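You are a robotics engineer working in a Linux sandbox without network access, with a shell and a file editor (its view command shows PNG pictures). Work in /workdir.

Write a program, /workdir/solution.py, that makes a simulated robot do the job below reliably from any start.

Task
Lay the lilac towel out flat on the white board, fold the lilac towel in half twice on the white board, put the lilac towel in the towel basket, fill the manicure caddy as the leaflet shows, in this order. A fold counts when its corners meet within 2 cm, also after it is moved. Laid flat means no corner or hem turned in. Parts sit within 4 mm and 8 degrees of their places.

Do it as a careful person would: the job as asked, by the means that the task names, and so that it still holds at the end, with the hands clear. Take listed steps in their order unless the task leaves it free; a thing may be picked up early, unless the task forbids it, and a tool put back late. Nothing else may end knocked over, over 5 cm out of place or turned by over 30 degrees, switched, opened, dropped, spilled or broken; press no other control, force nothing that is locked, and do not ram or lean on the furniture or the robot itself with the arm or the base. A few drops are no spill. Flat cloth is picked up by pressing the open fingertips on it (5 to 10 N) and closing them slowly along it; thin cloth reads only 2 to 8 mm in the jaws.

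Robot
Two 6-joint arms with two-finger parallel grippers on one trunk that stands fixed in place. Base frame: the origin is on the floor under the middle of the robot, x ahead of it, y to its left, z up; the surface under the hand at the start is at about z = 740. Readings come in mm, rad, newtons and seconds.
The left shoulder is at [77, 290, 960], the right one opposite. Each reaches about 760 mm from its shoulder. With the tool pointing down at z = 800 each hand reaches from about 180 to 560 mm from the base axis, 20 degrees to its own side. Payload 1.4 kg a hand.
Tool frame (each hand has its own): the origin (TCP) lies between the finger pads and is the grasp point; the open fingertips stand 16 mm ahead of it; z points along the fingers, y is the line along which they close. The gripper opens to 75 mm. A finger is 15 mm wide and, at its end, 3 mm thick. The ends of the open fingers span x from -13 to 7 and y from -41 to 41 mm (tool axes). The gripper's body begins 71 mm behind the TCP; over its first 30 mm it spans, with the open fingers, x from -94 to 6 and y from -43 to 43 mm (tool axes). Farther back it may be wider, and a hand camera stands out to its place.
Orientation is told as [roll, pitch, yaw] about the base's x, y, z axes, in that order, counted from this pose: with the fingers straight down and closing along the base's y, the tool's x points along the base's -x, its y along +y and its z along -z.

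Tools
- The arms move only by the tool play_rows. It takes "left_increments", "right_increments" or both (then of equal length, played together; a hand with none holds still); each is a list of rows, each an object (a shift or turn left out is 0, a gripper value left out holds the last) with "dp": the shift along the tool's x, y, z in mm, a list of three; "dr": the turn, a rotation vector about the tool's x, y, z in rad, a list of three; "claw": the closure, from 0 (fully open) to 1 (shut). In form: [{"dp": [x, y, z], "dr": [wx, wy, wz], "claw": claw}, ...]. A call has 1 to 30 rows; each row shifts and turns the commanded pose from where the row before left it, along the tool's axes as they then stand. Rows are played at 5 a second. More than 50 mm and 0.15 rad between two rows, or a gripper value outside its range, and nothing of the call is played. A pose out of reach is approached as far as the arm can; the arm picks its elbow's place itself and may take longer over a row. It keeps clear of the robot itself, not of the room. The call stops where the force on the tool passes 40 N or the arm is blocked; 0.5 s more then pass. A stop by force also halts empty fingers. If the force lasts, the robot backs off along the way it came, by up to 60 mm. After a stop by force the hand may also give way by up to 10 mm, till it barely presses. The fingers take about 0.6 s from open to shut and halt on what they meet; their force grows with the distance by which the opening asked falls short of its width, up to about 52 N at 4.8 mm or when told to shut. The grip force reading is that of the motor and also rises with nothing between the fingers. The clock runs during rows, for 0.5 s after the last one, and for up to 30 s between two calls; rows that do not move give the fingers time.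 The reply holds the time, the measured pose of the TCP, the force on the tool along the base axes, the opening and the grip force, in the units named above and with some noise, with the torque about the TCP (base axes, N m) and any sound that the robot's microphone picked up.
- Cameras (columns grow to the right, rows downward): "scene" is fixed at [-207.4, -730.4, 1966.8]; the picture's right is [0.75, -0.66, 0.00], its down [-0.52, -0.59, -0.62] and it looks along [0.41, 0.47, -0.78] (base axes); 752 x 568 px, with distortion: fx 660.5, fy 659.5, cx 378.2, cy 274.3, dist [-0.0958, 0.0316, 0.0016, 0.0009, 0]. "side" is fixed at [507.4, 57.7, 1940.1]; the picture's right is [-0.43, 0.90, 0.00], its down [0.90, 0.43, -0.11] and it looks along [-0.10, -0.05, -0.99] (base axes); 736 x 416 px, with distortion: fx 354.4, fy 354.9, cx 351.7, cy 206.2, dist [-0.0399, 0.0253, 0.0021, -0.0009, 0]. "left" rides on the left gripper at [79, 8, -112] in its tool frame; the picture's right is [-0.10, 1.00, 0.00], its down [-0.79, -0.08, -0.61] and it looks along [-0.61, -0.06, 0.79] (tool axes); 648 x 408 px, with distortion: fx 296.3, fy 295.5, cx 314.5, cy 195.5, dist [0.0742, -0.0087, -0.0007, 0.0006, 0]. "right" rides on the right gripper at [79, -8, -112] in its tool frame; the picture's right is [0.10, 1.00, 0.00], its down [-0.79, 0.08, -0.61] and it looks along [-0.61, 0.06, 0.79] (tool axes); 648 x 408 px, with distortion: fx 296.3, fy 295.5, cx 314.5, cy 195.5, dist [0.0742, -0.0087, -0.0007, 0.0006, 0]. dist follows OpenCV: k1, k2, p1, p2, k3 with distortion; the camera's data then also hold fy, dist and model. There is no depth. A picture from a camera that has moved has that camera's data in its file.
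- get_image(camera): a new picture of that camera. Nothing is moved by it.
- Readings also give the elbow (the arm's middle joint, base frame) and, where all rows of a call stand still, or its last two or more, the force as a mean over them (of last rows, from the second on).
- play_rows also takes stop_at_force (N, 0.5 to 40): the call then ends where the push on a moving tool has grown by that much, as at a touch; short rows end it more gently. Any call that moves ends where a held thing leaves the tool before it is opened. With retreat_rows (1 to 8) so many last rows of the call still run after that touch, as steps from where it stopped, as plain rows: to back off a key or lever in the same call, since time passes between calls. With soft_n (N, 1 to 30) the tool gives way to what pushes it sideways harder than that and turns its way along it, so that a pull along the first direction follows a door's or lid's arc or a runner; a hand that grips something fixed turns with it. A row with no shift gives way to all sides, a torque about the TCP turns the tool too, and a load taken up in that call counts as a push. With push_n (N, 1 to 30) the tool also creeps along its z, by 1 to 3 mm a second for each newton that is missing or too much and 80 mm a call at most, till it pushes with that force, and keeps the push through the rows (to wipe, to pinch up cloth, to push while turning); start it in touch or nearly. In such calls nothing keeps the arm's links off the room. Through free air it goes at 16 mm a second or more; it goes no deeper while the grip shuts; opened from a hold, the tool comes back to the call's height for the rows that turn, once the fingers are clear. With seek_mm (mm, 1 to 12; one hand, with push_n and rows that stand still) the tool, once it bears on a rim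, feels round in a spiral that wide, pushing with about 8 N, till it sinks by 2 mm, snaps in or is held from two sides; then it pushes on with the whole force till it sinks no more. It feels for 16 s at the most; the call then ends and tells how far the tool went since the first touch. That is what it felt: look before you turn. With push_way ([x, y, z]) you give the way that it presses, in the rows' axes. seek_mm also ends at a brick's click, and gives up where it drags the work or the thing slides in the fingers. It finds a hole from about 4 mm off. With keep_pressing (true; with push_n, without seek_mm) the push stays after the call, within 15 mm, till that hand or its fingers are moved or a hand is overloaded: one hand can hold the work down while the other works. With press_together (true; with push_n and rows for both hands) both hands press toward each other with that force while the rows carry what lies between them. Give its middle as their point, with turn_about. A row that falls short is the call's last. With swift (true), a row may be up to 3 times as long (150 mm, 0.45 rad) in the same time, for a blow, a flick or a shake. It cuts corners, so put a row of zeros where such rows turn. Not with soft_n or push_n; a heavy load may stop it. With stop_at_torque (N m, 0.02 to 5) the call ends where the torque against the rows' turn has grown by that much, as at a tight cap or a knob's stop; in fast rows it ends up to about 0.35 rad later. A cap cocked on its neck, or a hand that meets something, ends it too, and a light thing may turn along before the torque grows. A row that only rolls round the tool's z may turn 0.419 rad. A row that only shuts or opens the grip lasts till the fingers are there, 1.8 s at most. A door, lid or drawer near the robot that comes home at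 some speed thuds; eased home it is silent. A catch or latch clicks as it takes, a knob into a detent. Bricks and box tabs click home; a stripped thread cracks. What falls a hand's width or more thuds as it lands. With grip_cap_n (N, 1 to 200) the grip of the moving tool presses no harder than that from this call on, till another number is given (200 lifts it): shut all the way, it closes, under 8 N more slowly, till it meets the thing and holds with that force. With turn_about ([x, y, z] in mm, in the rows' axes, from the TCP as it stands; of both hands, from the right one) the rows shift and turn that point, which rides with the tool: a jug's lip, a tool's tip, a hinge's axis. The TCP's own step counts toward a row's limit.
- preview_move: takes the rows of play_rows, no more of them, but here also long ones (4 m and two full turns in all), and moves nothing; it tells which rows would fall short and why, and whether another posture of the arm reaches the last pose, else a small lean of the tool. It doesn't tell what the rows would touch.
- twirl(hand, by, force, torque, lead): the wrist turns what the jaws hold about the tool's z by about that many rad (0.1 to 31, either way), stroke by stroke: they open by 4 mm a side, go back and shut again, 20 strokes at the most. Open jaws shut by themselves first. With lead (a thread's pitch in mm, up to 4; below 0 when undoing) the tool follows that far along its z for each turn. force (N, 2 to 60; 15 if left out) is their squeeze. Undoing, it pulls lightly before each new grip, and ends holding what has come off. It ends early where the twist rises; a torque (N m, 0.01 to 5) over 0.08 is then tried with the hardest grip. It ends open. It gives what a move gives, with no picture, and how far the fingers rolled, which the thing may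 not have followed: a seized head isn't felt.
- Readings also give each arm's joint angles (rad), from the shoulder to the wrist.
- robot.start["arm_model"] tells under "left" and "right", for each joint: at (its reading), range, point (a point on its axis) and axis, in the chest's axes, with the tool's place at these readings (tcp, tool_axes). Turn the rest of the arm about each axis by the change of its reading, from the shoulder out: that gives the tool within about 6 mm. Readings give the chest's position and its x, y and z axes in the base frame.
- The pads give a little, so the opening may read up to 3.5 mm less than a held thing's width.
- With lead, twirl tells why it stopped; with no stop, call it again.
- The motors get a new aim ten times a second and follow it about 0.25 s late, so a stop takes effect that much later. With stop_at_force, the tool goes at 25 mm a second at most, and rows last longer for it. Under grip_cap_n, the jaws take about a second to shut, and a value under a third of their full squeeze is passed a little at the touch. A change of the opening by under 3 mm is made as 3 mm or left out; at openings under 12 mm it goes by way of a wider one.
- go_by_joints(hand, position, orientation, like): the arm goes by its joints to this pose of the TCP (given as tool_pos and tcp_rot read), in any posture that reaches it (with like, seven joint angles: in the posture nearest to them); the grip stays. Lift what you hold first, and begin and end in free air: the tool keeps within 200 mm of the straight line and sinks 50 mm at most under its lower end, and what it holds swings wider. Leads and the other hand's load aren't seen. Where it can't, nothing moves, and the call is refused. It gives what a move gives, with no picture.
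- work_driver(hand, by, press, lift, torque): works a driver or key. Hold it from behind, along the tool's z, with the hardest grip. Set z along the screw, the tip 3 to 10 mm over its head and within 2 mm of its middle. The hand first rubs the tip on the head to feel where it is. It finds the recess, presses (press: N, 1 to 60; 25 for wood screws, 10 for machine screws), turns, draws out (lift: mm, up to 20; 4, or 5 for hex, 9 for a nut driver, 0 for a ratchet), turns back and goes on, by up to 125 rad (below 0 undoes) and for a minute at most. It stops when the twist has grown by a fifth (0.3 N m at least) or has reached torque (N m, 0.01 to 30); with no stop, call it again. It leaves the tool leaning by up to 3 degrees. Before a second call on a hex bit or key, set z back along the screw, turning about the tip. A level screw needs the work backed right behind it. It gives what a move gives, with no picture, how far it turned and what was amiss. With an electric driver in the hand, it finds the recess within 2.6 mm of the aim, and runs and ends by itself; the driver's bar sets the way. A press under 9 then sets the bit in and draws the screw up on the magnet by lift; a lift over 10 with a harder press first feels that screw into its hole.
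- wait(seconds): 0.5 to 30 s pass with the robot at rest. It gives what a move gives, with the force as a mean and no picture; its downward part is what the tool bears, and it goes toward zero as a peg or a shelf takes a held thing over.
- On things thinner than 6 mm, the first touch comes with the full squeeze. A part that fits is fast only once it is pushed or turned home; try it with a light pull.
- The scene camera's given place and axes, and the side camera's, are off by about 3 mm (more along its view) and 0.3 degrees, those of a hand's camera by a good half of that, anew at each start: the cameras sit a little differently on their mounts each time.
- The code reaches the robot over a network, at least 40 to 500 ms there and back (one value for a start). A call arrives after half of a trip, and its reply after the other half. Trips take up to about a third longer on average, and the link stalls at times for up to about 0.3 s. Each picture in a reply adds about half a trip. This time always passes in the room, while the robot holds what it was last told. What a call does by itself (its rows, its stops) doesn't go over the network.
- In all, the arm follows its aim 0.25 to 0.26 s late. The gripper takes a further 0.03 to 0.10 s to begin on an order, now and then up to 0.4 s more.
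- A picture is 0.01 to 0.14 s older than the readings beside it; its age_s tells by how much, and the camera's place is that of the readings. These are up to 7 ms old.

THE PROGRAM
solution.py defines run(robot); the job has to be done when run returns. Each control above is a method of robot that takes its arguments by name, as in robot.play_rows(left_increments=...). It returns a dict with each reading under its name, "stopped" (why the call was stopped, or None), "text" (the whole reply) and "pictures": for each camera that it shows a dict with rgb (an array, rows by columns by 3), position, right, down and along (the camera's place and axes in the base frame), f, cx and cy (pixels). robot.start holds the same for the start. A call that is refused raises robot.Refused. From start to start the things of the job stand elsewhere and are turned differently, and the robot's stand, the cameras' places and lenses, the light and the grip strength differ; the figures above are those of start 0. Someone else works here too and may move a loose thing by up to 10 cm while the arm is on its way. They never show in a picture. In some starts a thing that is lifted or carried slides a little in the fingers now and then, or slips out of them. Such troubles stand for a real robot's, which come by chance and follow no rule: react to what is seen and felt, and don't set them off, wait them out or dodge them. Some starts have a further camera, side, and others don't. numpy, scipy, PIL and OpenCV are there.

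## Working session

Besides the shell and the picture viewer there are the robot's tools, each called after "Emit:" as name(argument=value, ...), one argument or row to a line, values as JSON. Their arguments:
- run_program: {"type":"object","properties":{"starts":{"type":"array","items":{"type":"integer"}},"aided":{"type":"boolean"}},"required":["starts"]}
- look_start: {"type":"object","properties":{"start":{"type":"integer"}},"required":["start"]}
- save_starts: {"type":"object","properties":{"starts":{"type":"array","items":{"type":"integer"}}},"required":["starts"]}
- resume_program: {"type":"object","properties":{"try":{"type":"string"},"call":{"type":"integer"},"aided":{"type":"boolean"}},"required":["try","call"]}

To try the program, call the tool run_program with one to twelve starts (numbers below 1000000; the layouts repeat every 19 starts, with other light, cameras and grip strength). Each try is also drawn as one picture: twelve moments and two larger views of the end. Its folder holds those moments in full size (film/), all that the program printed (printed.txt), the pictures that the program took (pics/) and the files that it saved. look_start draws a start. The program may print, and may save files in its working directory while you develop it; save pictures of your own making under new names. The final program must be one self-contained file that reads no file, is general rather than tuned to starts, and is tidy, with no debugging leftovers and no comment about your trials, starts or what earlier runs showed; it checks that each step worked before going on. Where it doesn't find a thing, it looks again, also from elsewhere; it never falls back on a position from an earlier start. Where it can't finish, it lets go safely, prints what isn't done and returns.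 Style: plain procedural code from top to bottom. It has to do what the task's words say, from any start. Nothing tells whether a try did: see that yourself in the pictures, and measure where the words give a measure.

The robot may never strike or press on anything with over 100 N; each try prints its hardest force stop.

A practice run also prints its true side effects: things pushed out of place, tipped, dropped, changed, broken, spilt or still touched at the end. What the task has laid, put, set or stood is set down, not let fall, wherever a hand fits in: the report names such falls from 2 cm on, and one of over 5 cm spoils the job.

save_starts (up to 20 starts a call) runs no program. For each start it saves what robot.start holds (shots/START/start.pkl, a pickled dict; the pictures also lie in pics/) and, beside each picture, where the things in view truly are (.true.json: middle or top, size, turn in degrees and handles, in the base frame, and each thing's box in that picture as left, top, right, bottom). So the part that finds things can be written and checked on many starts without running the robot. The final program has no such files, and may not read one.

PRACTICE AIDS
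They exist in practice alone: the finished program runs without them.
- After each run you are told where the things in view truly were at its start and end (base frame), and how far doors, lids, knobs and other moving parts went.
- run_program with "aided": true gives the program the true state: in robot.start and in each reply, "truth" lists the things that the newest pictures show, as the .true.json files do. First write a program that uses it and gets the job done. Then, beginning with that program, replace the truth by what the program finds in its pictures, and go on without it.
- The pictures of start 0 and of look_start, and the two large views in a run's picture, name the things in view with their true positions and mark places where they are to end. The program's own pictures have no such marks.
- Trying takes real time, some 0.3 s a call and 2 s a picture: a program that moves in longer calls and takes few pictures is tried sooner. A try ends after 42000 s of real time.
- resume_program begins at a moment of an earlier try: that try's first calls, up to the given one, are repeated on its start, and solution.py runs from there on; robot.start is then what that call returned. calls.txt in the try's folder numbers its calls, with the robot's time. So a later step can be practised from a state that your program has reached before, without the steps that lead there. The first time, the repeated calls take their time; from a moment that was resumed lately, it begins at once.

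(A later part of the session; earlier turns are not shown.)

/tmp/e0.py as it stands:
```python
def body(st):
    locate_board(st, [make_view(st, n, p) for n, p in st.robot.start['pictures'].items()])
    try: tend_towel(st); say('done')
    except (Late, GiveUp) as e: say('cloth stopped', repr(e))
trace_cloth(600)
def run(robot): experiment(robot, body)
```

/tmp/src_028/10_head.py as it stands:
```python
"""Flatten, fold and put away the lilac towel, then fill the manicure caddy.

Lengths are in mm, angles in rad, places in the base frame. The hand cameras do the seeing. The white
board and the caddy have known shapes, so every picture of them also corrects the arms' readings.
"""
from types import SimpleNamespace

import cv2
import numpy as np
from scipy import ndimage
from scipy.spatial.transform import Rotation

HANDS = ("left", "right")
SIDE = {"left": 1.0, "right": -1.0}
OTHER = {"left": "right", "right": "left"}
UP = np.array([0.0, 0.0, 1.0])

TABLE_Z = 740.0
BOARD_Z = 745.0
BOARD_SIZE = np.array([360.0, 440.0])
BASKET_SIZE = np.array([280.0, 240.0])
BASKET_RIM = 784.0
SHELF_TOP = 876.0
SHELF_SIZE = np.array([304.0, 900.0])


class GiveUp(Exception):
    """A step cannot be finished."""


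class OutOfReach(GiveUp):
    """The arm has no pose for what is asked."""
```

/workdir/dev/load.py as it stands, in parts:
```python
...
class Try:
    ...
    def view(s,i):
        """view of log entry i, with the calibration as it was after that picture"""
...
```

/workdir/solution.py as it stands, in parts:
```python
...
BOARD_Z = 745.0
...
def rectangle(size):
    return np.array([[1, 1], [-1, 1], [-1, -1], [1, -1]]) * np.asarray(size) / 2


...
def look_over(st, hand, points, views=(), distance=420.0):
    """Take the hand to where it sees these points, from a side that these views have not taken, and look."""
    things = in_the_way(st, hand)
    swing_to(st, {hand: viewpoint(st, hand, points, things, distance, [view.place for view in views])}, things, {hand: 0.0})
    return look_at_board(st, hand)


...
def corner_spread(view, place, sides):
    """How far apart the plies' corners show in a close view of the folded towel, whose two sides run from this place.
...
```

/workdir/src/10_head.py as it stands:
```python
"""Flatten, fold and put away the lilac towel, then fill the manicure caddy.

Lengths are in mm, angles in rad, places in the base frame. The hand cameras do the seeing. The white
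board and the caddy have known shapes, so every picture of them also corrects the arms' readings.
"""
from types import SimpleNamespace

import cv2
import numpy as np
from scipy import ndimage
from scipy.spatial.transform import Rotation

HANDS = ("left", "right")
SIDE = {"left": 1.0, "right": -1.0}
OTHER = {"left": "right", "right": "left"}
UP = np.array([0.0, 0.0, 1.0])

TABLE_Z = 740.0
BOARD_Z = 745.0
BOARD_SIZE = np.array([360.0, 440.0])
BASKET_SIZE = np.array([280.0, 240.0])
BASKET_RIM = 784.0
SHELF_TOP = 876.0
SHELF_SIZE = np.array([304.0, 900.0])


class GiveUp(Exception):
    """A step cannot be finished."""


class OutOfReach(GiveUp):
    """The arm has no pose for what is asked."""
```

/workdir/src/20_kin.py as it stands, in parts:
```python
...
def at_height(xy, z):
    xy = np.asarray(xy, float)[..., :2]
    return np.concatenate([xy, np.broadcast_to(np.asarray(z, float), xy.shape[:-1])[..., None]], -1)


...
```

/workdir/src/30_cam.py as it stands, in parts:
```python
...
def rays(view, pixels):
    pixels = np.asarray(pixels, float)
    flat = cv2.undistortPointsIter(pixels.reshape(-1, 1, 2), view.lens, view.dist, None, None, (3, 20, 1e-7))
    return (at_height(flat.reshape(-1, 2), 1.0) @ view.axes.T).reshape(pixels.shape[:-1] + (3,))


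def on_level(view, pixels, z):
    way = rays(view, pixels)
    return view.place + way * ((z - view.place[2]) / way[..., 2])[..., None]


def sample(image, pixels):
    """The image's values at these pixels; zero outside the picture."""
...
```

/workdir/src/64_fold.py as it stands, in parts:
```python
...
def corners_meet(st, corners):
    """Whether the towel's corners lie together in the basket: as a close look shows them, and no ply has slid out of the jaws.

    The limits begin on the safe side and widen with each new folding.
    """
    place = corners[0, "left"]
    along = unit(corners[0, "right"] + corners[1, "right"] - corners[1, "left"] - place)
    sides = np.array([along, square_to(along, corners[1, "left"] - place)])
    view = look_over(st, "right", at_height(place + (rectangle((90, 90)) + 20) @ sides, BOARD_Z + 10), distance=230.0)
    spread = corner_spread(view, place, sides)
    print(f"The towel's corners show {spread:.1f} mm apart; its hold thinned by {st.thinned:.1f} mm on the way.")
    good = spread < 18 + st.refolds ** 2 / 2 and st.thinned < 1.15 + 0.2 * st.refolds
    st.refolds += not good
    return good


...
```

```bash
cd /workdir; python3 - <<'EOF'
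def sub(f, a, b):
    s = open(f).read(); assert s.count(a) == 1, (f, a, s.count(a)); open(f, 'w').write(s.replace(a, b))
sub('src/64_fold.py', '''    view = look_over(st, "right", at_height(place + (rectangle((90, 90)) + 20) @ sides, BOARD_Z + 10), distance=230.0)
    spread = corner_spread(view, place, sides)
''', '''    points = at_height(place + (np.r_[rectangle((60, 60)), rectangle((8, 8))] + 8) @ sides, BOARD_Z + 10)
    spread = corner_spread(look_over(st, "right", points, distance=230.0), place, sides)
''')
EOF
python3 dev/build.py; sh dev/mk.sh /tmp/e0.py; RUN=32 FLAT=1 timeout 250 python3 dev/fake.py 0; tail -3 /tmp/fake_start0/res.txt | cut -c1-200; python3 dev/build.py -; python3 - <<'EOF'
import ast,re
s=open('/workdir/solution.py').read(); t=ast.parse(s)
names=[n.name for n in t.body if isinstance(n,(ast.FunctionDef,ast.ClassDef))]+[x.id for n in t.body if isinstance(n,ast.Assign) for tg in n.targets for x in ast.walk(tg) if isinstance(x,ast.Name)]
print('unused',[n for n in names if len(re.findall(r'\b'+n+r'\b',s))<2]); print('dups',[n for n in set(names) if names.count(n)>1]); print(len(s.splitlines()), max(map(len,s.splitlines())))
EOF
cat src/20_kin.py src/70_caddy.py
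```

```text
The towel's corners show 0.5 mm apart; its hold thinned by 0.0 mm on the way.
  in_basket #70-74 t=142+6 (True, {}, 'pairs [143, 143, 143, 143] spread 234 (3d 234)', [762, 762, 762, 762])
tend_towel #0-74 t=0+148 TOWEL DONE
done
unused ['on_level', 'TABLE_Z']
dups []
2183 153
# ---------------------------------------------------------------- geometry and the arms' kinematics

UPPER_ARM, FOREARM, FOREARM_BEND, WRIST_LINK = 264.0, 252.2, 0.2397, 74.0
TOOL_OFFSET = np.array([44.0, 0.0, 166.3])
JOINT_LOW = np.array([-2.5, -1.0, 0.50, -1.45, -1.45, -1.98])
JOINT_HIGH = np.array([2.5, 2.0, 2.90, 1.48, 1.45, 1.98])
JOINT_STIFFNESS = np.array([80.0, 80.0, 80.0, 10.0, 10.0, 10.0])
JOINT_DRAG = np.radians([0.2, 0.85, 0.5, 0.6, 0.4, 0.3])
FINGERTIP = np.array([4.0, 0.0, 16.0])


def unit(v):
    v = np.asarray(v, float)
    return v / (np.linalg.norm(v, axis=-1, keepdims=True) + 1e-12)


def norm(v):
    return np.linalg.norm(v, axis=-1)


def wrap(angle):
    return (angle + np.pi) % (2 * np.pi) - np.pi


def heading(angle):
    return np.stack([np.cos(angle), np.sin(angle)], -1)


def bearing(v):
    return np.arctan2(v[..., 1], v[..., 0])


def at_height(xy, z):
    xy = np.asarray(xy, float)[..., :2]
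    return np.concatenate([xy, np.broadcast_to(np.asarray(z, float), xy.shape[:-1])[..., None]], -1)


def turn(axis, angle):
    """Rotation matrices about the x, y or z axis (0, 1, 2)."""
    angle = np.asarray(angle, float)
    i, j = (axis + 1) % 3, (axis + 2) % 3
    m = np.zeros(angle.shape + (3, 3))
    m[..., axis, axis] = 1
    m[..., i, i] = m[..., j, j] = np.cos(angle)
    m[..., j, i] = np.sin(angle)
    m[..., i, j] = -m[..., j, i]
    return m


def rot_of(vector):
    return cv2.Rodrigues(np.asarray(vector, float))[0]


def vec_of(matrix):
    return Rotation.from_matrix(matrix).as_rotvec()


def tool_axes(yaw, pitch):
    """Fingers down and closing level, leaning forward by pitch, facing the way yaw."""
    return turn(2, yaw) @ turn(1, np.pi - np.asarray(pitch, float))


def arm_base(hand):
    return np.array([60.0, 300.0 * SIDE[hand], 960.0])


def azimuth(hand, place):
    return bearing(np.asarray(place)[..., :2] - arm_base(hand)[:2])


def chain(hand, q):
    """The tool's place and axes, and a point on and the direction of each joint's axis."""
    plane = turn(2, q[0])
    tilt = np.cumsum(q[1:4])
    shoulder = arm_base(hand) + 20.0 * plane[:, 0]
    elbow = shoulder + UPPER_ARM * plane @ turn(1, tilt[0])[:, 2]
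    wrist = elbow + FOREARM * plane @ turn(1, tilt[1] - FOREARM_BEND)[:, 2]
    link = plane @ turn(1, tilt[2])
    cross = wrist + WRIST_LINK * link[:, 2]
    axes = link @ turn(0, q[4]) @ turn(2, q[5])
    points = np.array([arm_base(hand), shoulder, elbow, wrist, cross, cross])
    ways = np.array([UP, plane[:, 1], plane[:, 1], plane[:, 1], link[:, 0], axes[:, 2]])
    return cross + axes @ TOOL_OFFSET, axes, points, ways


def joints_for(hand, place, axes):
    """Joint angles for tool poses; a pose that is too far gives a straight elbow."""
    cross = place - axes @ TOOL_OFFSET - arm_base(hand)
    swing = bearing(cross)
    m = turn(2, -swing) @ axes
    tilt = np.arctan2(m[..., 0, 2], m[..., 2, 2]) % (2 * np.pi)
    out = norm(cross[..., :2]) - 20.0 - WRIST_LINK * np.sin(tilt)
    high = cross[..., 2] - WRIST_LINK * np.cos(tilt)
    bend = np.arccos(np.clip((out ** 2 + high ** 2 - UPPER_ARM ** 2 - FOREARM ** 2) / (2 * UPPER_ARM * FOREARM), -1, 1))
    shoulder = np.arctan2(out, high) - np.arctan2(FOREARM * np.sin(bend), UPPER_ARM + FOREARM * np.cos(bend))
    elbow = bend + FOREARM_BEND
    return np.stack([swing, shoulder, elbow, tilt - shoulder - elbow, -np.arcsin(np.clip(m[..., 1, 2], -1, 1)),
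                     np.arctan2(m[..., 1, 0], m[..., 1, 1])], -1)


def joint_room(q):
    """How far the joints are from their ends; below zero is out of reach."""
    return np.minimum(q - JOINT_LOW, JOINT_HIGH - q).min(-1)


def read_pose(reply, hand):
    axes = Rotation.from_euler("xyz", reply[hand + "_tcp_rot"]).as_matrix() @ tool_axes(0.0, 0.0)
    return np.array(reply[hand + "_tool_pos"], float), axes


# ---------------------------------------------------------------- seeing the caddy and the bottles

CADDY_SIZE = np.array([184.0, 112.0])
CADDY_Z, SOCKET_Z, SOCKET_PLAY = 766.0, 748.0, 1.2
STANDING_Z = 743.0
USUAL_WHITE = np.array([220.0, 205.0, 185.0])

# Logarithms of red over green, of blue over green and of brightness, against the white board; then their spreads.
TINTS = {"pink": (0.42, 0.13, -0.65, 0.09, 0.09, 0.35), "yellow": (0.25, -0.9, -0.95, 0.08, 0.25, 0.4),
         "green": (-0.1, -0.17, -0.8, 0.09, 0.08, 0.4), "white": (0.04, -0.01, -0.3, 0.05, 0.06, 0.4),
         "red": (0.9, -0.05, -1.3, 0.25, 0.15, 0.4), "plum": (0.36, 0.27, -1.35, 0.12, 0.16, 0.4),
         "blue": (-0.28, 0.14, -0.85, 0.13, 0.08, 0.45), "black": (0.08, -0.06, -1.5, 0.09, 0.11, 0.3),
         "gold": (0.11, -0.41, -0.45, 0.05, 0.06, 0.35), "wood": (0.17, -0.24, -0.5, 0.04, 0.06, 0.35),
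         "brown": (0.28, -0.21, -0.9, 0.06, 0.08, 0.35)}


def kind(name, tint, cap_tint, socket, radius, shoulder, neck, cap, height, holds):
    """A bottle: its body has radius up to the shoulder, its cap has the radius cap from the neck up.

    holds are the heights at which the fingers can take it, the best first.
    """
    return SimpleNamespace(name=name, tint=tint, cap_tint=cap_tint, socket=np.array(socket, float), radius=radius,
                           shoulder=shoulder, neck=neck, cap=cap, height=height, holds=holds, foot=None, placed=False,
                           tiers=((radius, 0, neck - 2), (cap, neck, height)))


def leaflet_order():
    lacquer = (13.5, 35, 40, 7.7, 72, (62,))
    return [kind("remover", "pink", "white", (-60, 26), 20.0, 62, 68, 11.0, 90, (50, 88)),
            kind("cuticle oil", "yellow", "black", (0, 26), 16.0, 46, 52, 8.6, 82, (73,)),
            kind("hand cream", "green", "gold", (60, 26), 23.0, 35, 39, 23.0, 54, (45,)),
            kind("base coat", "white", "white", (-69, -26), *lacquer),
            kind("red lacquer", "red", "black", (-23, -26), *lacquer),
            kind("plum lacquer", "plum", "gold", (23, -26), *lacquer),
            kind("top coat", "blue", "white", (69, -26), *lacquer)]


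def ring(count):
    return at_height(heading(np.arange(count) * 2 * np.pi / count), 0.0)


def note_white(st, views):
    """The board's colour in these views, to judge the other colours by; where it is overexposed, its blue tells."""
    points = placed(pose_of(st, "board"), level_grid(15 - BOARD_SIZE / 2, BOARD_SIZE / 2 - 10, 10, BOARD_Z))
    colours = np.concatenate([sample(view.soft, project(view, points))[in_sight(view, project(view, points))] for view in views])
    colours = colours[lilac(colours) < 0.05]
    if len(colours) > 60:
        white = np.median(colours, 0)
        st.white = np.where(white > 250, np.maximum(white, white[2] * USUAL_WHITE / USUAL_WHITE[2]), white)


def tints(st, view):
    """For each tint, how likely each pixel is to have it."""
    logs = np.log(view.soft / st.white).astype(np.float32)
    looks = np.stack([logs[..., 0] - logs[..., 1], logs[..., 2] - logs[..., 1], logs.mean(-1)], -1)
    likes = {name: (1 + (((looks - tint[:3]) / tint[3:]) ** 2).sum(-1) / 5) ** -4 for name, tint in TINTS.items()}
    total = sum(likes.values()) + 0.002
    return {name: (like / total).astype(np.float32) for name, like in likes.items()}


def mean_seen(views, layers, points_for):
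    """The mean of the views' layers over the points (last but one axis) that each view has in sight."""
    total, count = 0.0, 0.0
    for view, layer in zip(views, layers):
        pixels = project(view, points_for(view))
        values = sample(np.stack([layer * view.free, view.free], -1), pixels)
        total, count = total + values[..., 0].sum(-1), count + values[..., 1].sum(-1)
    return total / (count + 0.15 * len(views) * pixels.shape[-2])


def bottle_likeness(views, tinted, bottle, feet):
    """How well the colours agree with this bottle standing at each of these places."""
    def about(spots):
        def points_for(view):
            toward = unit((view.place - feet) * [1, 1, 0])[..., None, :]
            return feet[..., None, :] + spots[:, :1] * toward + spots[:, 1:2] * np.cross(UP, toward) + spots[:, 2:] * UP
        return points_for

    def layers(tint):
        return [layer[tint] for layer in tinted]

    size = [bottle.radius, bottle.radius, bottle.shoulder]
    body = np.array([[x, y, z] for x, y in ((0.9, 0), (0.3, 0.7), (0.3, -0.7)) for z in (0.15, 0.5, 0.95)]) * size
    beside = np.array([[0, 1.5, 0.6], [0, -1.5, 0.6], [1.6, 0, 0]]) * size
    cap = np.r_[ring(3) * 0.5 * bottle.cap + bottle.height * UP, [[bottle.cap, 0, (bottle.neck + bottle.height) / 2]]]
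    own = mean_seen(views, layers(bottle.tint), about(body)) - mean_seen(views, layers(bottle.tint), about(beside))
    return np.sqrt(np.maximum(own, 0) * (0.1 + mean_seen(views, layers(bottle.cap_tint), about(cap))))


def socket_likeness(views, tinted, bottle, places):
    layers = [layer[bottle.tint] + 0.5 * layer["black"] for layer in tinted]
    inside, around = [mean_seen(views, layers, lambda view: at_height(places, CADDY_Z)[..., None, :] + ring(6) * radius)
                      for radius in (0.6 * bottle.radius, bottle.radius + 7)]
    return inside - around


def hide_bottle(view, bottle, foot, axis=UP):
    across = unit(np.cross([0, 1.0, 0], axis))
    circle = ring(16) @ np.array([across, np.cross(axis, across), axis])
    for radius, low, top in bottle.tiers:
        points = np.concatenate([foot + circle * (radius + 2) + z * axis for z in (low - 1, top + 2)])
        if ((points - view.place) @ view.axes[:, 2]).min() > 20:
            cv2.fillConvexPoly(view.free, cv2.convexHull(np.int32(project(view, points))), 0)


def without(view, bottles, before=None):
    """The view with these standing bottles left out, or only those of them that are nearer than before."""
    view = SimpleNamespace(**{**vars(view), "free": view.free.copy()})
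    for bottle in bottles:
        if bottle.foot is not None and (before is None or norm((bottle.foot - view.place)[:2]) < norm((before - view.place)[:2])):
            hide_bottle(view, bottle, bottle.foot)
    return view


def others_than(st, bottle):
    return [other for other in st.bottles if other is not bottle and other.foot is not None]


def strongest_steps(view, points, along, outward, reach):
    """Where the colour changes most across a modelled edge: which points have such a place, its pixel, the normal."""
    middle, normals, offsets, lines = edge_profiles(view, points, along, outward, reach)
    colours, free, span = sample(view.soft, lines) + 8.0, in_sight(view, lines), 8
    logs = np.log(colours)
    change = logs[:, span:] - logs[:, :-span]
    rise = norm(change - 0.55 * change.mean(-1, keepdims=True)) * (free[:, span:] & free[:, :-span])
    best = (rise * np.exp(-0.5 * ((offsets[span:] - span / 4) / (1.5 * reach)) ** 2)).argmax(1)
    rows, centre = np.arange(len(points)), len(offsets) // 2
    seen = free[:, centre - 5:centre + 6].all(1)
    blend = (colours * (colours[rows, best + span] - colours[rows, best])[:, None]).sum(-1)
    return seen, seen & (rise[rows, best] > 0.07), middle + step_offset(blend, offsets, best, span)[:, None] * normals, normals


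def caddy_edges(bottles):
    """The edge finder for the caddy's outline and the rims of its empty sockets."""
    corners = at_height(rectangle(CADDY_SIZE), CADDY_Z)
    points = [np.linspace(a, b, 26)[1:-1] for a, b in zip(corners, np.roll(corners, -1, 0))]
    ways = [np.repeat(unit(np.roll(corners, -1, 0) - corners), 24, 0)]
    for bottle in bottles:
        if not bottle.placed:
            points.append(at_height(bottle.socket, CADDY_Z) + ring(24) * (bottle.radius + SOCKET_PLAY))
            ways.append(np.cross(UP, ring(24)))
    points, ways = np.concatenate(points), np.concatenate(ways)

    def find_edges(view, pose, reach):
        along = ways @ turn(2, pose[2]).T
        _, good, found, normals = strongest_steps(view, placed(pose, points), along, np.cross(along, UP), reach)
        return points[good], found[good], normals[good]

    return find_edges


def bottle_outline(view, bottle, foot, axis):
    """Points on the edges of a bottle that face a view, with the edges' ways and their outward sides."""
    eye = view.place - foot
    toward = unit(eye - (eye @ axis) * axis)
    side, edges = np.cross(axis, toward), []
    for radius, low, top in ((bottle.radius, 4, bottle.shoulder - 2), (bottle.cap, bottle.neck + 3, bottle.height - 3)):
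        share = radius / max(eye @ toward, 1e-3)
        for sense in (-1, 1) if share < 0.7 else ():
            outward = share * toward + sense * np.sqrt(1 - share ** 2) * side
            edges += [(foot + radius * outward + z * axis, axis, outward) for z in np.linspace(low, top, 8)]
    for radius, z, facing in ((bottle.radius - 0.3, 1.0, 1), (bottle.cap, bottle.neck, 1), (bottle.cap - 0.4, bottle.height - 0.6, -1)):
        for outward in ring(24) @ np.array([toward, side, axis]):
            if facing * (outward @ eye - radius) > 0.15 * norm(eye):
                edges.append((foot + radius * outward + z * axis, np.cross(axis, outward), outward - facing * axis))
    return [np.array(column) for column in zip(*edges)] if edges else [np.zeros((0, 3))] * 3


def fit_bottle(views, bottle, foot, axis, freedoms, reaches=(8, 4, 2.5), lowest=0.0):
    """Fit a bottle's foot and axis to its edges. freedoms: rows of a likely shift of the foot and of the axis.

    Returns the foot, the axis, and the share of the edges in sight that were found where they should be.
    """
    amounts, start = np.zeros(len(freedoms)), np.r_[foot, axis]
    for reach in reaches:
        foot, axis = (start + amounts @ freedoms).reshape(2, 3)
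        misses, slopes, looked = [np.zeros(0)], [np.zeros((0, len(freedoms)))], 0
        for view in views:
            edges = bottle_outline(view, bottle, foot, unit(axis))
            points, along, outward = [column[edges[0][:, 2] > lowest] for column in edges]
            if len(points):
                seen, good, found, normals = strongest_steps(view, points, along, outward, reach)
                now, heights = project(view, points), (points - foot) @ axis
                moved = project(view, points + 0.01 * (freedoms[:, None, :3] + heights[:, None] * freedoms[:, None, 3:]))
                misses.append(((found - now) * normals).sum(-1)[good])
                slopes.append(((moved - now) * normals).sum(-1).T[good] / 0.01)
                looked += seen.sum()
        miss, slope, change = np.concatenate(misses), np.concatenate(slopes), np.zeros(len(freedoms))
        for scale in (reach, reach / 2, reach / 4, reach / 6):
            weight = 1 / (1 + ((miss - slope @ change) / max(scale, 0.8)) ** 2) ** 2
            change = np.linalg.solve(np.eye(len(freedoms)) + slope.T @ (slope * weight[:, None]), slope.T @ (weight * miss) - amounts)
        amounts += change
    foot, axis = (start + amounts @ freedoms).reshape(2, 3)
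    return foot, unit(axis), (np.abs(miss - slope @ change) < 1.3).sum() / max(looked, 20)


def find_bottle(st, views, tinted, bottle, grid, last=None):
    """Where on the grid this bottle stands, and how sure that is. Its last place is tried whatever the colours say."""
    others = others_than(st, bottle)
    like, best = bottle_likeness(views, tinted, bottle, grid), (0.0, None)
    if last is not None:
        like = np.maximum(like, 0.4 - 0.02 * norm(grid - last))
    for other in others:
        like[norm((grid - other.foot)[..., :2]) < other.radius + bottle.radius - 6] = 0
    for _ in range(40):
        cell = np.unravel_index(like.argmax(), like.shape)
        if 0.7 * like[cell] <= best[0]:
            break
        clear = [without(view, others, grid[cell]) for view in views]
        foot, _, fit = fit_bottle(clear, bottle, grid[cell], UP, np.diag([6.0, 6.0, 2.0, 0, 0, 0])[:3], (5, 3, 2.5))
        best = max(best, (like[cell] * fit ** 2, foot), key=lambda item: item[0])
        like[norm(grid - grid[cell]) < 16] = 0
    return best


def find_caddy(st, views, tinted, grid, yaws):
    """The caddy's pose by its empty sockets and the bottles that stand in the others, and how sure that is."""
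    step, best = grid[1, 0, 0] - grid[0, 0, 0], (0.0, None)
    likes = [bottle_likeness(views, tinted, bottle, at_height(grid, SOCKET_Z)) if bottle.placed
             else socket_likeness(views, tinted, bottle, grid) for bottle in st.bottles]
    for yaw in yaws:
        total = sum(ndimage.shift(like, -placed([0, 0, yaw], at_height(bottle.socket, 0))[:2] / step, order=1)
                    for like, bottle in zip(likes, st.bottles)) / len(likes)
        cell = np.unravel_index(total.argmax(), total.shape)
        best = max(best, (total[cell], np.r_[grid[cell][:2], yaw]), key=lambda item: item[0])
    return best
```

```bash
cd /workdir; cat src/80_fill.py
```

```text
# ---------------------------------------------------------------- filling the caddy, with the left hand

BOTTLE_GRIP_N = 30.0
OVER_BOTTLES_Z = 850.0
ENTRY_TILT = 0.2


def socket_of(st, bottle, z=SOCKET_Z):
    return placed(pose_of(st, "caddy"), at_height(bottle.socket, z))


def caddy_points(st):
    return placed(pose_of(st, "caddy"), level_grid((-100, -65), (101, 66), 32, CADDY_Z + 10).reshape(-1, 3))


def fit_caddy(st, view, least=30):
    """Correct the caddy's pose and the calibration by its edges in this view; the view as corrected, or None."""
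    fitted = register(st, view, "caddy", caddy_edges(st.bottles), (9, 5, 3), least)
    for bottle in st.bottles:
        if bottle.placed:
            bottle.foot = socket_of(st, bottle)
    return fitted


def survey_kit(st):
    """Find the caddy and the bottles that are not in it yet, looking from more sides until all have shown."""
    board = pose_of(st, "board")
    grid = level_grid((150, board[1] + 90), (board[0] + 300, board[1] + 760), 4.0, STANDING_Z)
    loose, views = [(bottle, bottle.foot) for bottle in st.bottles if not bottle.placed], []
    for aside in (0, 0, 0, 90, -90, 160):
        points = placed(board, level_grid((-220, 230 + aside), (201, 561 + aside), 55, 770.0).reshape(-1, 3))
        points = np.concatenate([points] + [last + 30 * ring(6) for _, last in loose if last is not None])
        views.append(look_over(st, "left", points, views, 400.0))
        if len(views) < 3:
            continue
        note_white(st, views)
        tinted = [tints(st, view) for view in views]
        sure, pose = find_caddy(st, views, tinted, grid, np.radians(np.arange(0, 360, 3)))
        if sure < 0.25:
            continue
        set_pose(st, "caddy", pose, 4.0)
        for bottle in st.bottles:
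            bottle.foot = socket_of(st, bottle) if bottle.placed else None
        for bottle, last in sorted(loose, key=lambda item: item[0].tint == "white"):
            sure, foot = find_bottle(st, views, tinted, bottle, grid[grid[:, 0, 0] < board[0] + 190], last)
            bottle.foot = foot if sure > 0.03 * (7 - len(views)) else None
        if all(bottle.foot is not None for bottle in st.bottles):
            break
    if all(bottle.foot is None for bottle in st.bottles):
        raise GiveUp("neither the caddy nor its bottles are to be seen")
    fit_caddy(st, without(look_over(st, "left", caddy_points(st), [], 260.0), st.bottles))


def bottle_blocks(st, bottle):
    """What the hand has to keep clear of while it handles this bottle; the leaflet leans back behind them all."""
    things = [block(pose_of(st, "caddy"), CADDY_SIZE, CADDY_Z - 6)]
    for other in others_than(st, bottle):
        things += [block([*other.foot[:2], 0], (0, 0), other.foot[2] + top, radius) for radius, _, top in other.tiers]
    board = pose_of(st, "board")
    return things + [block([*placed(board, [x + 200, 270, 0])[:2], board[2]], (400, 640), top)
                     for x, top in ((235, 800), (265, 900), (295, 1010))]


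def grip_costs(st, bottle, foot, hold, width, axes, shifts):
    """What speaks against each of these axes for holding the bottle at foot, with the hand also at these shifts."""
    things, cost = bottle_blocks(st, bottle), 0.0
    place = np.broadcast_to(foot + hold * UP, axes.shape[:-1])
    for shift in shifts:
        room, gap = reachable(st, "left", place + shift, axes), clearance(place + shift, axes, width, things)
        cost = np.maximum(cost, np.where((room > 0.06) & (gap > 3), 3 * np.maximum(0.3 - room, 0) + np.maximum(16 - gap, 0) / 12, np.inf))
    sight = np.linspace(place + 25 * UP + axes @ st.camera["left"].place, np.broadcast_to(foot + 10 * UP, place.shape), 12, axis=-2)
    hidden = ~past_shelf(sight[..., 0, :], foot)
    for thing in things[1:]:
        hidden |= gap_to(thing, sight, 6.0) < 0
    return cost + 0.4 * hidden


def plan_grip(st, bottle, goal, tilts):
    """How to take the bottle and to bring it to goal with one lean of the hand and one of these tilts; or None."""
    lean, yaw = np.meshgrid(np.arange(-6, 20) * 0.05, np.arange(-24, 25) * 0.1, indexing="ij")
    best = (np.inf, None)
    for rank, hold in enumerate(bottle.holds):
        thick = 2 * (bottle.cap if hold > bottle.neck else bottle.radius)
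        wide, narrow = min(thick + 22, 70.0), thick + 14
        take, put = [tool_axes(yaw + azimuth("left", foot), lean) for foot in (bottle.foot, goal)]
        taking = 0.25 * np.abs(yaw) + grip_costs(st, bottle, bottle.foot, hold, wide, take, (0.0, 60 * UP, 15 * UP - 35 * take[..., 2]))
        standing = 0.25 * np.abs(yaw) + grip_costs(st, bottle, goal, hold, narrow, put, (0.0, 60 * UP))
        for tilt in tilts:
            top = (20 * UP - hold * tilt * heading(yaw + azimuth("left", goal)) @ np.eye(3)[:2],)
            putting = standing + 0.5 * grip_costs(st, bottle, goal, hold, thick, tool_axes(yaw + azimuth("left", goal), lean + tilt), top)
            total = taking.min(1) + putting.min(1) + np.abs(lean[:, 0] - 0.2) + rank + 0.15 * (tilt < 0)
            row = total.argmin()
            plan = SimpleNamespace(hold=hold, thick=thick, wide=wide, narrow=narrow, tilt=tilt,
                                   take=take[row, taking[row].argmin()], put=put[row, putting[row].argmin()])
            best = min(best, (total[row], plan), key=lambda item: item[0])
    return best[1]


def overhead(st, bottle, plan, place, axes):
    """The pose above this one from which the hand, even with the bottle, passes over all the others."""
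    tip = at_height(place, OVER_BOTTLES_Z + plan.hold) + axes @ FINGERTIP
    return leaning(st, "left", tip, axes, bottle_blocks(st, bottle), plan.wide)


def swing_over(st, plan, pose, width=None):
    roof = block([0, 0, 0], (3000, 3000), OVER_BOTTLES_Z + plan.hold - 30)
    return swing_to(st, {"left": pose}, [roof], width and {"left": width}, 35.0)


def holding(st, plan):
    return abs(st.reply["left_grip_width"] - plan.thick) < 4.5


def held_pose(st, plan):
    """The foot and the axis of the bottle in the hand."""
    place, axes = pose_now(st, "left")
    return place + axes @ plan.foot, axes @ plan.axis


def has_slid(st, bottle, plan, view):
    """Whether the bottle shows well below where it was taken between the fingers; if so, the hold is noted anew."""
    foot, axis = view.tool + view.tool_axes @ plan.foot, view.tool_axes @ plan.axis
    view, slides = without(view, others_than(st, bottle), foot), np.arange(0, 25, 4)
    fits = np.array([fit_bottle([view], bottle, foot - slide * axis, axis, np.eye(6)[:3], (4, 2.5))[2] for slide in slides])
    slid = fits.max() > max(fits[:3].max() + 0.2, 0.6)
    plan.foot = plan.foot - slid * slides[fits.argmax()] * plan.axis
    return slid


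def take_bottle(st, bottle, plan, trusting):
    """Pick the bottle up; False if it was not where it had been seen, or did not come along."""
    axes = plan.take
    ready = bottle.foot + (plan.hold + 15) * UP - 35 * axes[:, 2]
    swing_over(st, plan, overhead(st, bottle, plan, ready, axes), plan.wide)
    go(st, {"left": [(ready + 15 * UP, axes), (ready, axes)]}, 22)
    view = look_at_board(st, "left")
    clear = without(view, others_than(st, bottle), bottle.foot)
    near = level_grid(bottle.foot[:2] - 6, bottle.foot[:2] + 7, 3.0, STANDING_Z)
    foot, _, fit = fit_bottle([clear], bottle, bottle.foot, UP, np.diag([2.5, 2.5, 1.5, 0, 0, 0])[:3], (10, 5, 2.5))
    if fit > 0.45 and bottle_likeness([clear], [tints(st, view)], bottle, near).max() > 0.25:
        bottle.foot = foot
    elif not trusting:
        go(st, {"left": [overhead(st, bottle, plan, ready, axes)]}, 25)
        return False
    place = bottle.foot + plan.hold * UP
    go(st, {"left": [(place, axes)]}, 12)
    settle(st, {"left": (place, axes)}, 2.5, 2)
    play(st, {"left": np.tile(st.aim["left"], (6, 1))}, {"left": 0.0}, grip_cap_n=BOTTLE_GRIP_N)
    now, now_axes = pose_now(st, "left")
    plan.foot, plan.axis = (bottle.foot - now) @ now_axes, UP @ now_axes
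    plan.foot[1] = plan.axis[1] = 0.0
    st.in_hand = bottle, plan
    if holding(st, plan):
        go(st, {"left": [(place + 45 * UP, axes), overhead(st, bottle, plan, place, axes)]}, 18)
    if not holding(st, plan):
        release_bottle(st, bottle, plan)
        return False
    return True


def release_bottle(st, bottle, plan):
    set_jaws(st, {"left": plan.narrow}, 3)
    st.in_hand = None
    place, axes = pose_now(st, "left")
    above = overhead(st, bottle, plan, place, axes)
    go(st, {"left": [(place + min(45, max(above[0][2] - place[2], 0)) * UP, axes), above]}, 18)


def carrying_pose(plan, foot, tilt=0.0):
    """The hand's pose that has the bottle's foot here and the bottle upright, or tilted back by so much."""
    axes = rot_of(np.cross(plan.put @ plan.axis, UP) - tilt * plan.put[:, 1]) @ plan.put
    return foot - axes @ plan.foot, axes


def stand_bottle(st, bottle, plan, spot):
    """Stand the bottle on a free spot."""
    swing_over(st, plan, overhead(st, bottle, plan, *carrying_pose(plan, spot)))
    if holding(st, plan):
        has_slid(st, bottle, plan, look(st, "left"))
        go(st, {"left": [carrying_pose(plan, spot + 15 * UP)]}, 18)
        go(st, {"left": [carrying_pose(plan, spot - 5 * UP)]}, 5)
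    bottle.foot = at_height(held_pose(st, plan)[0], spot[2])
    release_bottle(st, bottle, plan)


def follow_caddy(st, bottle, plan, view, least):
    """Correct the caddy's pose by a view past the held bottle; False if the caddy is not where it was."""
    clear = without(view, others_than(st, bottle))
    hide_bottle(clear, bottle, *held_pose(st, plan))
    found = fit_caddy(st, clear, least) is not None
    tinted = [tints(st, view)]
    likes = [bottle_likeness([view], tinted, other, other.foot) if other.placed
             else socket_likeness([clear], tinted, other, socket_of(st, other)) for other in st.bottles]
    return found or np.sort(likes)[-2] > 0.4


def seat_bottle(st, bottle, plan):
    """Bring the bottle into its socket and let go; False if it is not in there.

    The socket is hardly wider than the bottle. Tilted, the foot's low side dips in from some millimetres off;
    slid against the socket's wall and raised upright, the bottle follows.
    """
    ahead = unit(np.cross(plan.put[:, 1], UP))
    for aside in (0.0, 0.0, 2.5, -2.5):
        def entry(toward, up, share):
            foot = socket_of(st, bottle, CADDY_Z + up) - toward * np.sign(plan.tilt) * ahead + aside * plan.put[:, 1]
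            return carrying_pose(plan, foot, share * plan.tilt)

        place, axes = carrying_pose(plan, socket_of(st, bottle, OVER_BOTTLES_Z))
        eye = place + axes @ st.camera["left"].place
        back = (eye[2] - CADDY_Z) * np.tan(np.arccos(-axes[2, 2]) + 0.28) - (place - eye) @ ahead
        swing_over(st, plan, overhead(st, bottle, plan, place - np.clip(back, 0, 130) * ahead, axes))
        loosen(st, "caddy", 2.0)
        view = look(st, "left")
        if not holding(st, plan) or has_slid(st, bottle, plan, view) or not follow_caddy(st, bottle, plan, view, 30):
            return False
        above = overhead(st, bottle, plan, *entry(0, 0, 0))
        go(st, {"left": [above, entry(0, 45, 0), entry(-5, 9 + bottle.radius * ENTRY_TILT, 1)]}, 16)
        follow_caddy(st, bottle, plan, look(st, "left"), 18)
        settle(st, {"left": entry(-5, 6 + bottle.radius * ENTRY_TILT, 1)}, 2.5, 1)
        go(st, {"left": [entry(-4, -5, 1), entry(8, -7, 1), entry(5, -11, 0.3)]}, 4)
        if holding(st, plan) and held_pose(st, plan)[0][2] < CADDY_Z - 5:
            go(st, {"left": [entry(1, SOCKET_Z - CADDY_Z - 7, 0)]}, 5)
            if held_pose(st, plan)[0][2] < SOCKET_Z + 8:
                release_bottle(st, bottle, plan)
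                bottle.placed, bottle.foot = True, socket_of(st, bottle)
                return True
        go(st, {"left": [carrying_pose(plan, at_height(held_pose(st, plan)[0], CADDY_Z + 25)), above]}, 16)
    return False


def in_socket(st, bottle, views):
    """Whether these views show the bottle upright and down in its socket."""
    socket = socket_of(st, bottle)
    clear = [without(view, others_than(st, bottle), socket) for view in views]
    foot, axis, fit = fit_bottle(clear, bottle, socket, UP, np.diag([2.0, 2.0, 5.0, 0.04, 0.04, 0])[:5], lowest=CADDY_Z + 1)
    like = bottle_likeness(clear, [tints(st, view) for view in views], bottle, foot)
    return fit > 0.4 and like > 0.15 and norm((foot - socket)[:2]) < 4 and abs(foot[2] - SOCKET_Z) < 6 and axis[2] > 0.99


def free_spot(st, bottle):
    """A place on the empty board where the bottle can stand for a new grip."""
    spots = placed(pose_of(st, "board"), level_grid((-130, 0), (131, 151), 25, BOARD_Z).reshape(-1, 3))
    crowded = sum(norm(spots - other.foot) < 90 for other in others_than(st, bottle))
    return spots[(np.abs(norm((spots - arm_base("left"))[:, :2]) - 400) - 0.3 * spots[:, 1] + 500 * crowded).argmin()]


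def move_bottle(st, bottle, trusting):
    """Take the bottle to its socket, else to where it can be gripped anew; True if it is in the socket."""
    spot = free_spot(st, bottle)
    plan = plan_grip(st, bottle, socket_of(st, bottle), (ENTRY_TILT, -ENTRY_TILT))
    direct, plan = plan is not None, plan or plan_grip(st, bottle, spot, (0.0,))
    if plan is None or not take_bottle(st, bottle, plan, trusting):
        return False
    if direct:
        if seat_bottle(st, bottle, plan):
            return True
        spot, plan.put = bottle.foot, plan.take
    stand_bottle(st, bottle, plan, spot)
    return False


def fill_socket(st, bottle):
    """Bring a bottle into its socket. Found twice at one place, it is taken there even if the close look doubts it."""
    trusting = False
    for _ in range(7):
        stood = bottle.foot
        if stood is not None and move_bottle(st, bottle, trusting):
            return
        survey_kit(st)
        trusting = stood is not None and bottle.foot is not None and norm(bottle.foot - stood) < 6
    raise GiveUp(f"the {bottle.name} " + ("is not seen standing anywhere" if bottle.foot is None else "does not get into its socket"))


def fill_caddy(st):
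    survey_kit(st)
    for _ in range(3):
        for bottle in st.bottles:
            if not bottle.placed:
                fill_socket(st, bottle)
        views = []
        while len(views) < 4:
            view = look_over(st, "left", caddy_points(st), views, 260.0)
            loosen(st, "caddy", 1.5)
            fit_caddy(st, without(view, st.bottles))
            views.append(seat_camera(st, view))
            wrong = [bottle for bottle in st.bottles if not in_socket(st, bottle, views)]
            if len(views) > 1 and not wrong:
                return
        for bottle in wrong:
            bottle.placed = False
        survey_kit(st)
    raise GiveUp("not all bottles are seen in their sockets")
```

```bash
cd /workdir; python3 - <<'EOF'
def sub(f, a, b):
    s = open(f).read(); assert s.count(a) == 1, (f, a, s.count(a)); open(f, 'w').write(s.replace(a, b))
sub('src/10_head.py', 'TABLE_Z = 740.0\n', '')
sub('src/30_cam.py', '''def on_level(view, pixels, z):
    way = rays(view, pixels)
    return view.place + way * ((z - view.place[2]) / way[..., 2])[..., None]


''', '')
EOF
sh dev/mk.sh /tmp/e0.py; RUN=32 FLAT=1 timeout 250 python3 dev/fake.py 4; tail -2 /tmp/fake_start4/res.txt | cut -c1-200
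python3 dev/build.py -; python3 -m py_compile solution.py; cp solution.py dev/sol_032.py; cp -r src /tmp/src_032; grep -n "open(\|truth\|pickle" solution.py; tail -5 solution.py; diff dev/sol_029.py solution.py
```

```text
The towel's corners show 0.5 mm apart; its hold thinned by 0.0 mm on the way.
tend_towel #0-74 t=0+142 TOWEL DONE
done
            undone.pop(0)
        print("The towel lies folded in its basket and the caddy is filled.")
    except (GiveUp, robot.Refused) as trouble:
        print(f"Stopped: {trouble}. Not done: {'; '.join(undone)}.")
        let_go_safely(st)
18d17
< TABLE_Z = 740.0
264,268d262
< def on_level(view, pixels, z):
<     way = rays(view, pixels)
<     return view.place + way * ((z - view.place[2]) / way[..., 2])[..., None]
< 
< 
954a949,970
> def corner_spread(view, place, sides):
>     """How far apart the plies' corners show in a close view of the folded towel, whose two sides run from this place.
> 
>     Each hem shows as a step from shade to light; a corner is where one hem ends at another.
>     """
>     steps = np.arange(-26, 54, 0.5)
>     pixels = project(view, at_height(place + steps[:, None, None] * sides[0] + steps[:, None] * sides[1], SHAPES[2][1]))
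>     colours = sample(view.soft, pixels)
>     level = np.log(colours @ [0.2, 0.8, 1.0] + 1)
>     cloth = ndimage.binary_dilation(warmth(colours) < 0.45, iterations=2) & ndimage.binary_erosion(in_sight(view, pixels), iterations=4)
>     slopes = [2 * ndimage.gaussian_filter(level, np.roll((1.8, 2.6), axis), np.roll((1, 0), axis)) for axis in (0, 1)]
>     hems = []
>     for axis, (slope, other) in enumerate((slopes, slopes[::-1])):
>         ridges = (slope == ndimage.maximum_filter1d(slope, 5, axis)) & (slope > np.maximum(0.006, 0.8 * np.abs(other))) & cloth
>         labels, count = ndimage.label(ridges, np.ones((3, 3)))
>         plain = ndimage.sum(slope - 0.006, labels, np.arange(1, count + 1)) > 0.35
>         hems.append([steps[np.argwhere(labels == label)] for label in 1 + np.flatnonzero(plain)])
>     ends = [(hem[hem[:, 1 - axis].argmin()], hems[1 - axis]) for axis in (0, 1) for hem in hems[axis]]
>     corners = np.reshape([end for end, others in ends if any(norm(other - end).min() < 3.5 for other in others)], (-1, 2))
>     return norm(corners[:, None] - corners).max(initial=0.0)
> 
> 
1055c1071
<         grip.tip = tip_now(st, hand)
---
>         grip.tip, grip.gathered = tip_now(st, hand), st.reply[hand + "_grip_width"]
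1373c1389
< PLY_SETBACK = {"left": (0.0, 8.0), "right": (-2.0, -4.0)}
---
> PLY_SETBACK = {"left": (-3.0, 8.0), "right": (1.0, -4.0)}
1458c1474
<     offset = (0.5 * (grip.tip[:2] - corner) @ back + 27) * back - 56 * hem
---
>     offset = (0.5 * (grip.tip[:2] - corner) @ back + 29) * back - 56 * hem
1521,1522c1537,1538
<     basket, axes = plan_laying_in(st, grip)
<     spots = [(placed(basket, [x, y, BOARD_Z + up]), axes) for x, y, up in LAYING_IN]
---
>     st.basket, axes = plan_laying_in(st, grip)
>     spots = [(placed(st.basket, [x, y, BOARD_Z + up]), axes) for x, y, up in LAYING_IN]
1526c1542,1543
<         unpinch(st, "right", heading(basket[2]), axes)
---
>         st.thinned = grip.gathered - st.reply["right_grip_width"]
>         unpinch(st, "right", heading(st.basket[2]), axes)
1531a1549,1564
> def corners_meet(st, corners):
>     """Whether the towel's corners lie together in the basket: as a close look shows them, and no ply has slid out of the jaws.
> 
>     The limits begin on the safe side and widen with each new folding.
>     """
>     place = corners[0, "left"]
>     along = unit(corners[0, "right"] + corners[1, "right"] - corners[1, "left"] - place)
>     sides = np.array([along, square_to(along, corners[1, "left"] - place)])
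>     points = at_height(place + (np.r_[rectangle((60, 60)), rectangle((8, 8))] + 8) @ sides, BOARD_Z + 10)
>     spread = corner_spread(look_over(st, "right", points, distance=230.0), place, sides)
>     print(f"The towel's corners show {spread:.1f} mm apart; its hold thinned by {st.thinned:.1f} mm on the way.")
>     good = spread < 18 + st.refolds ** 2 / 2 and st.thinned < 1.15 + 0.2 * st.refolds
>     st.refolds += not good
>     return good
> 
> 
1533c1566
<     """Whether the towel lies within the basket, still in its folded shape."""
---
>     """Whether the towel lies within the basket, still well folded."""
1537,1538c1570,1572
<         if as_rectangle(st, views[-1], 2, st.basket + [0, 0, np.pi / 2], BASKET_SIZE[::-1] - 8):
<             return True
---
>         corners = as_rectangle(st, views[-1], 2, st.basket + [0, 0, np.pi / 2], BASKET_SIZE[::-1] - 8)
>         if corners is not None:
>             return corners_meet(st, corners)
1562c1596
<     for _ in range(40):
---
>     for _ in range(50):
2105c2139
<     st.rounds, st.stale, st.widest, st.basket = 0, 0, 0.0, None
---
>     st.rounds, st.stale, st.widest, st.basket, st.thinned, st.refolds = 0, 0, 0.0, None, 0.0, 0
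```

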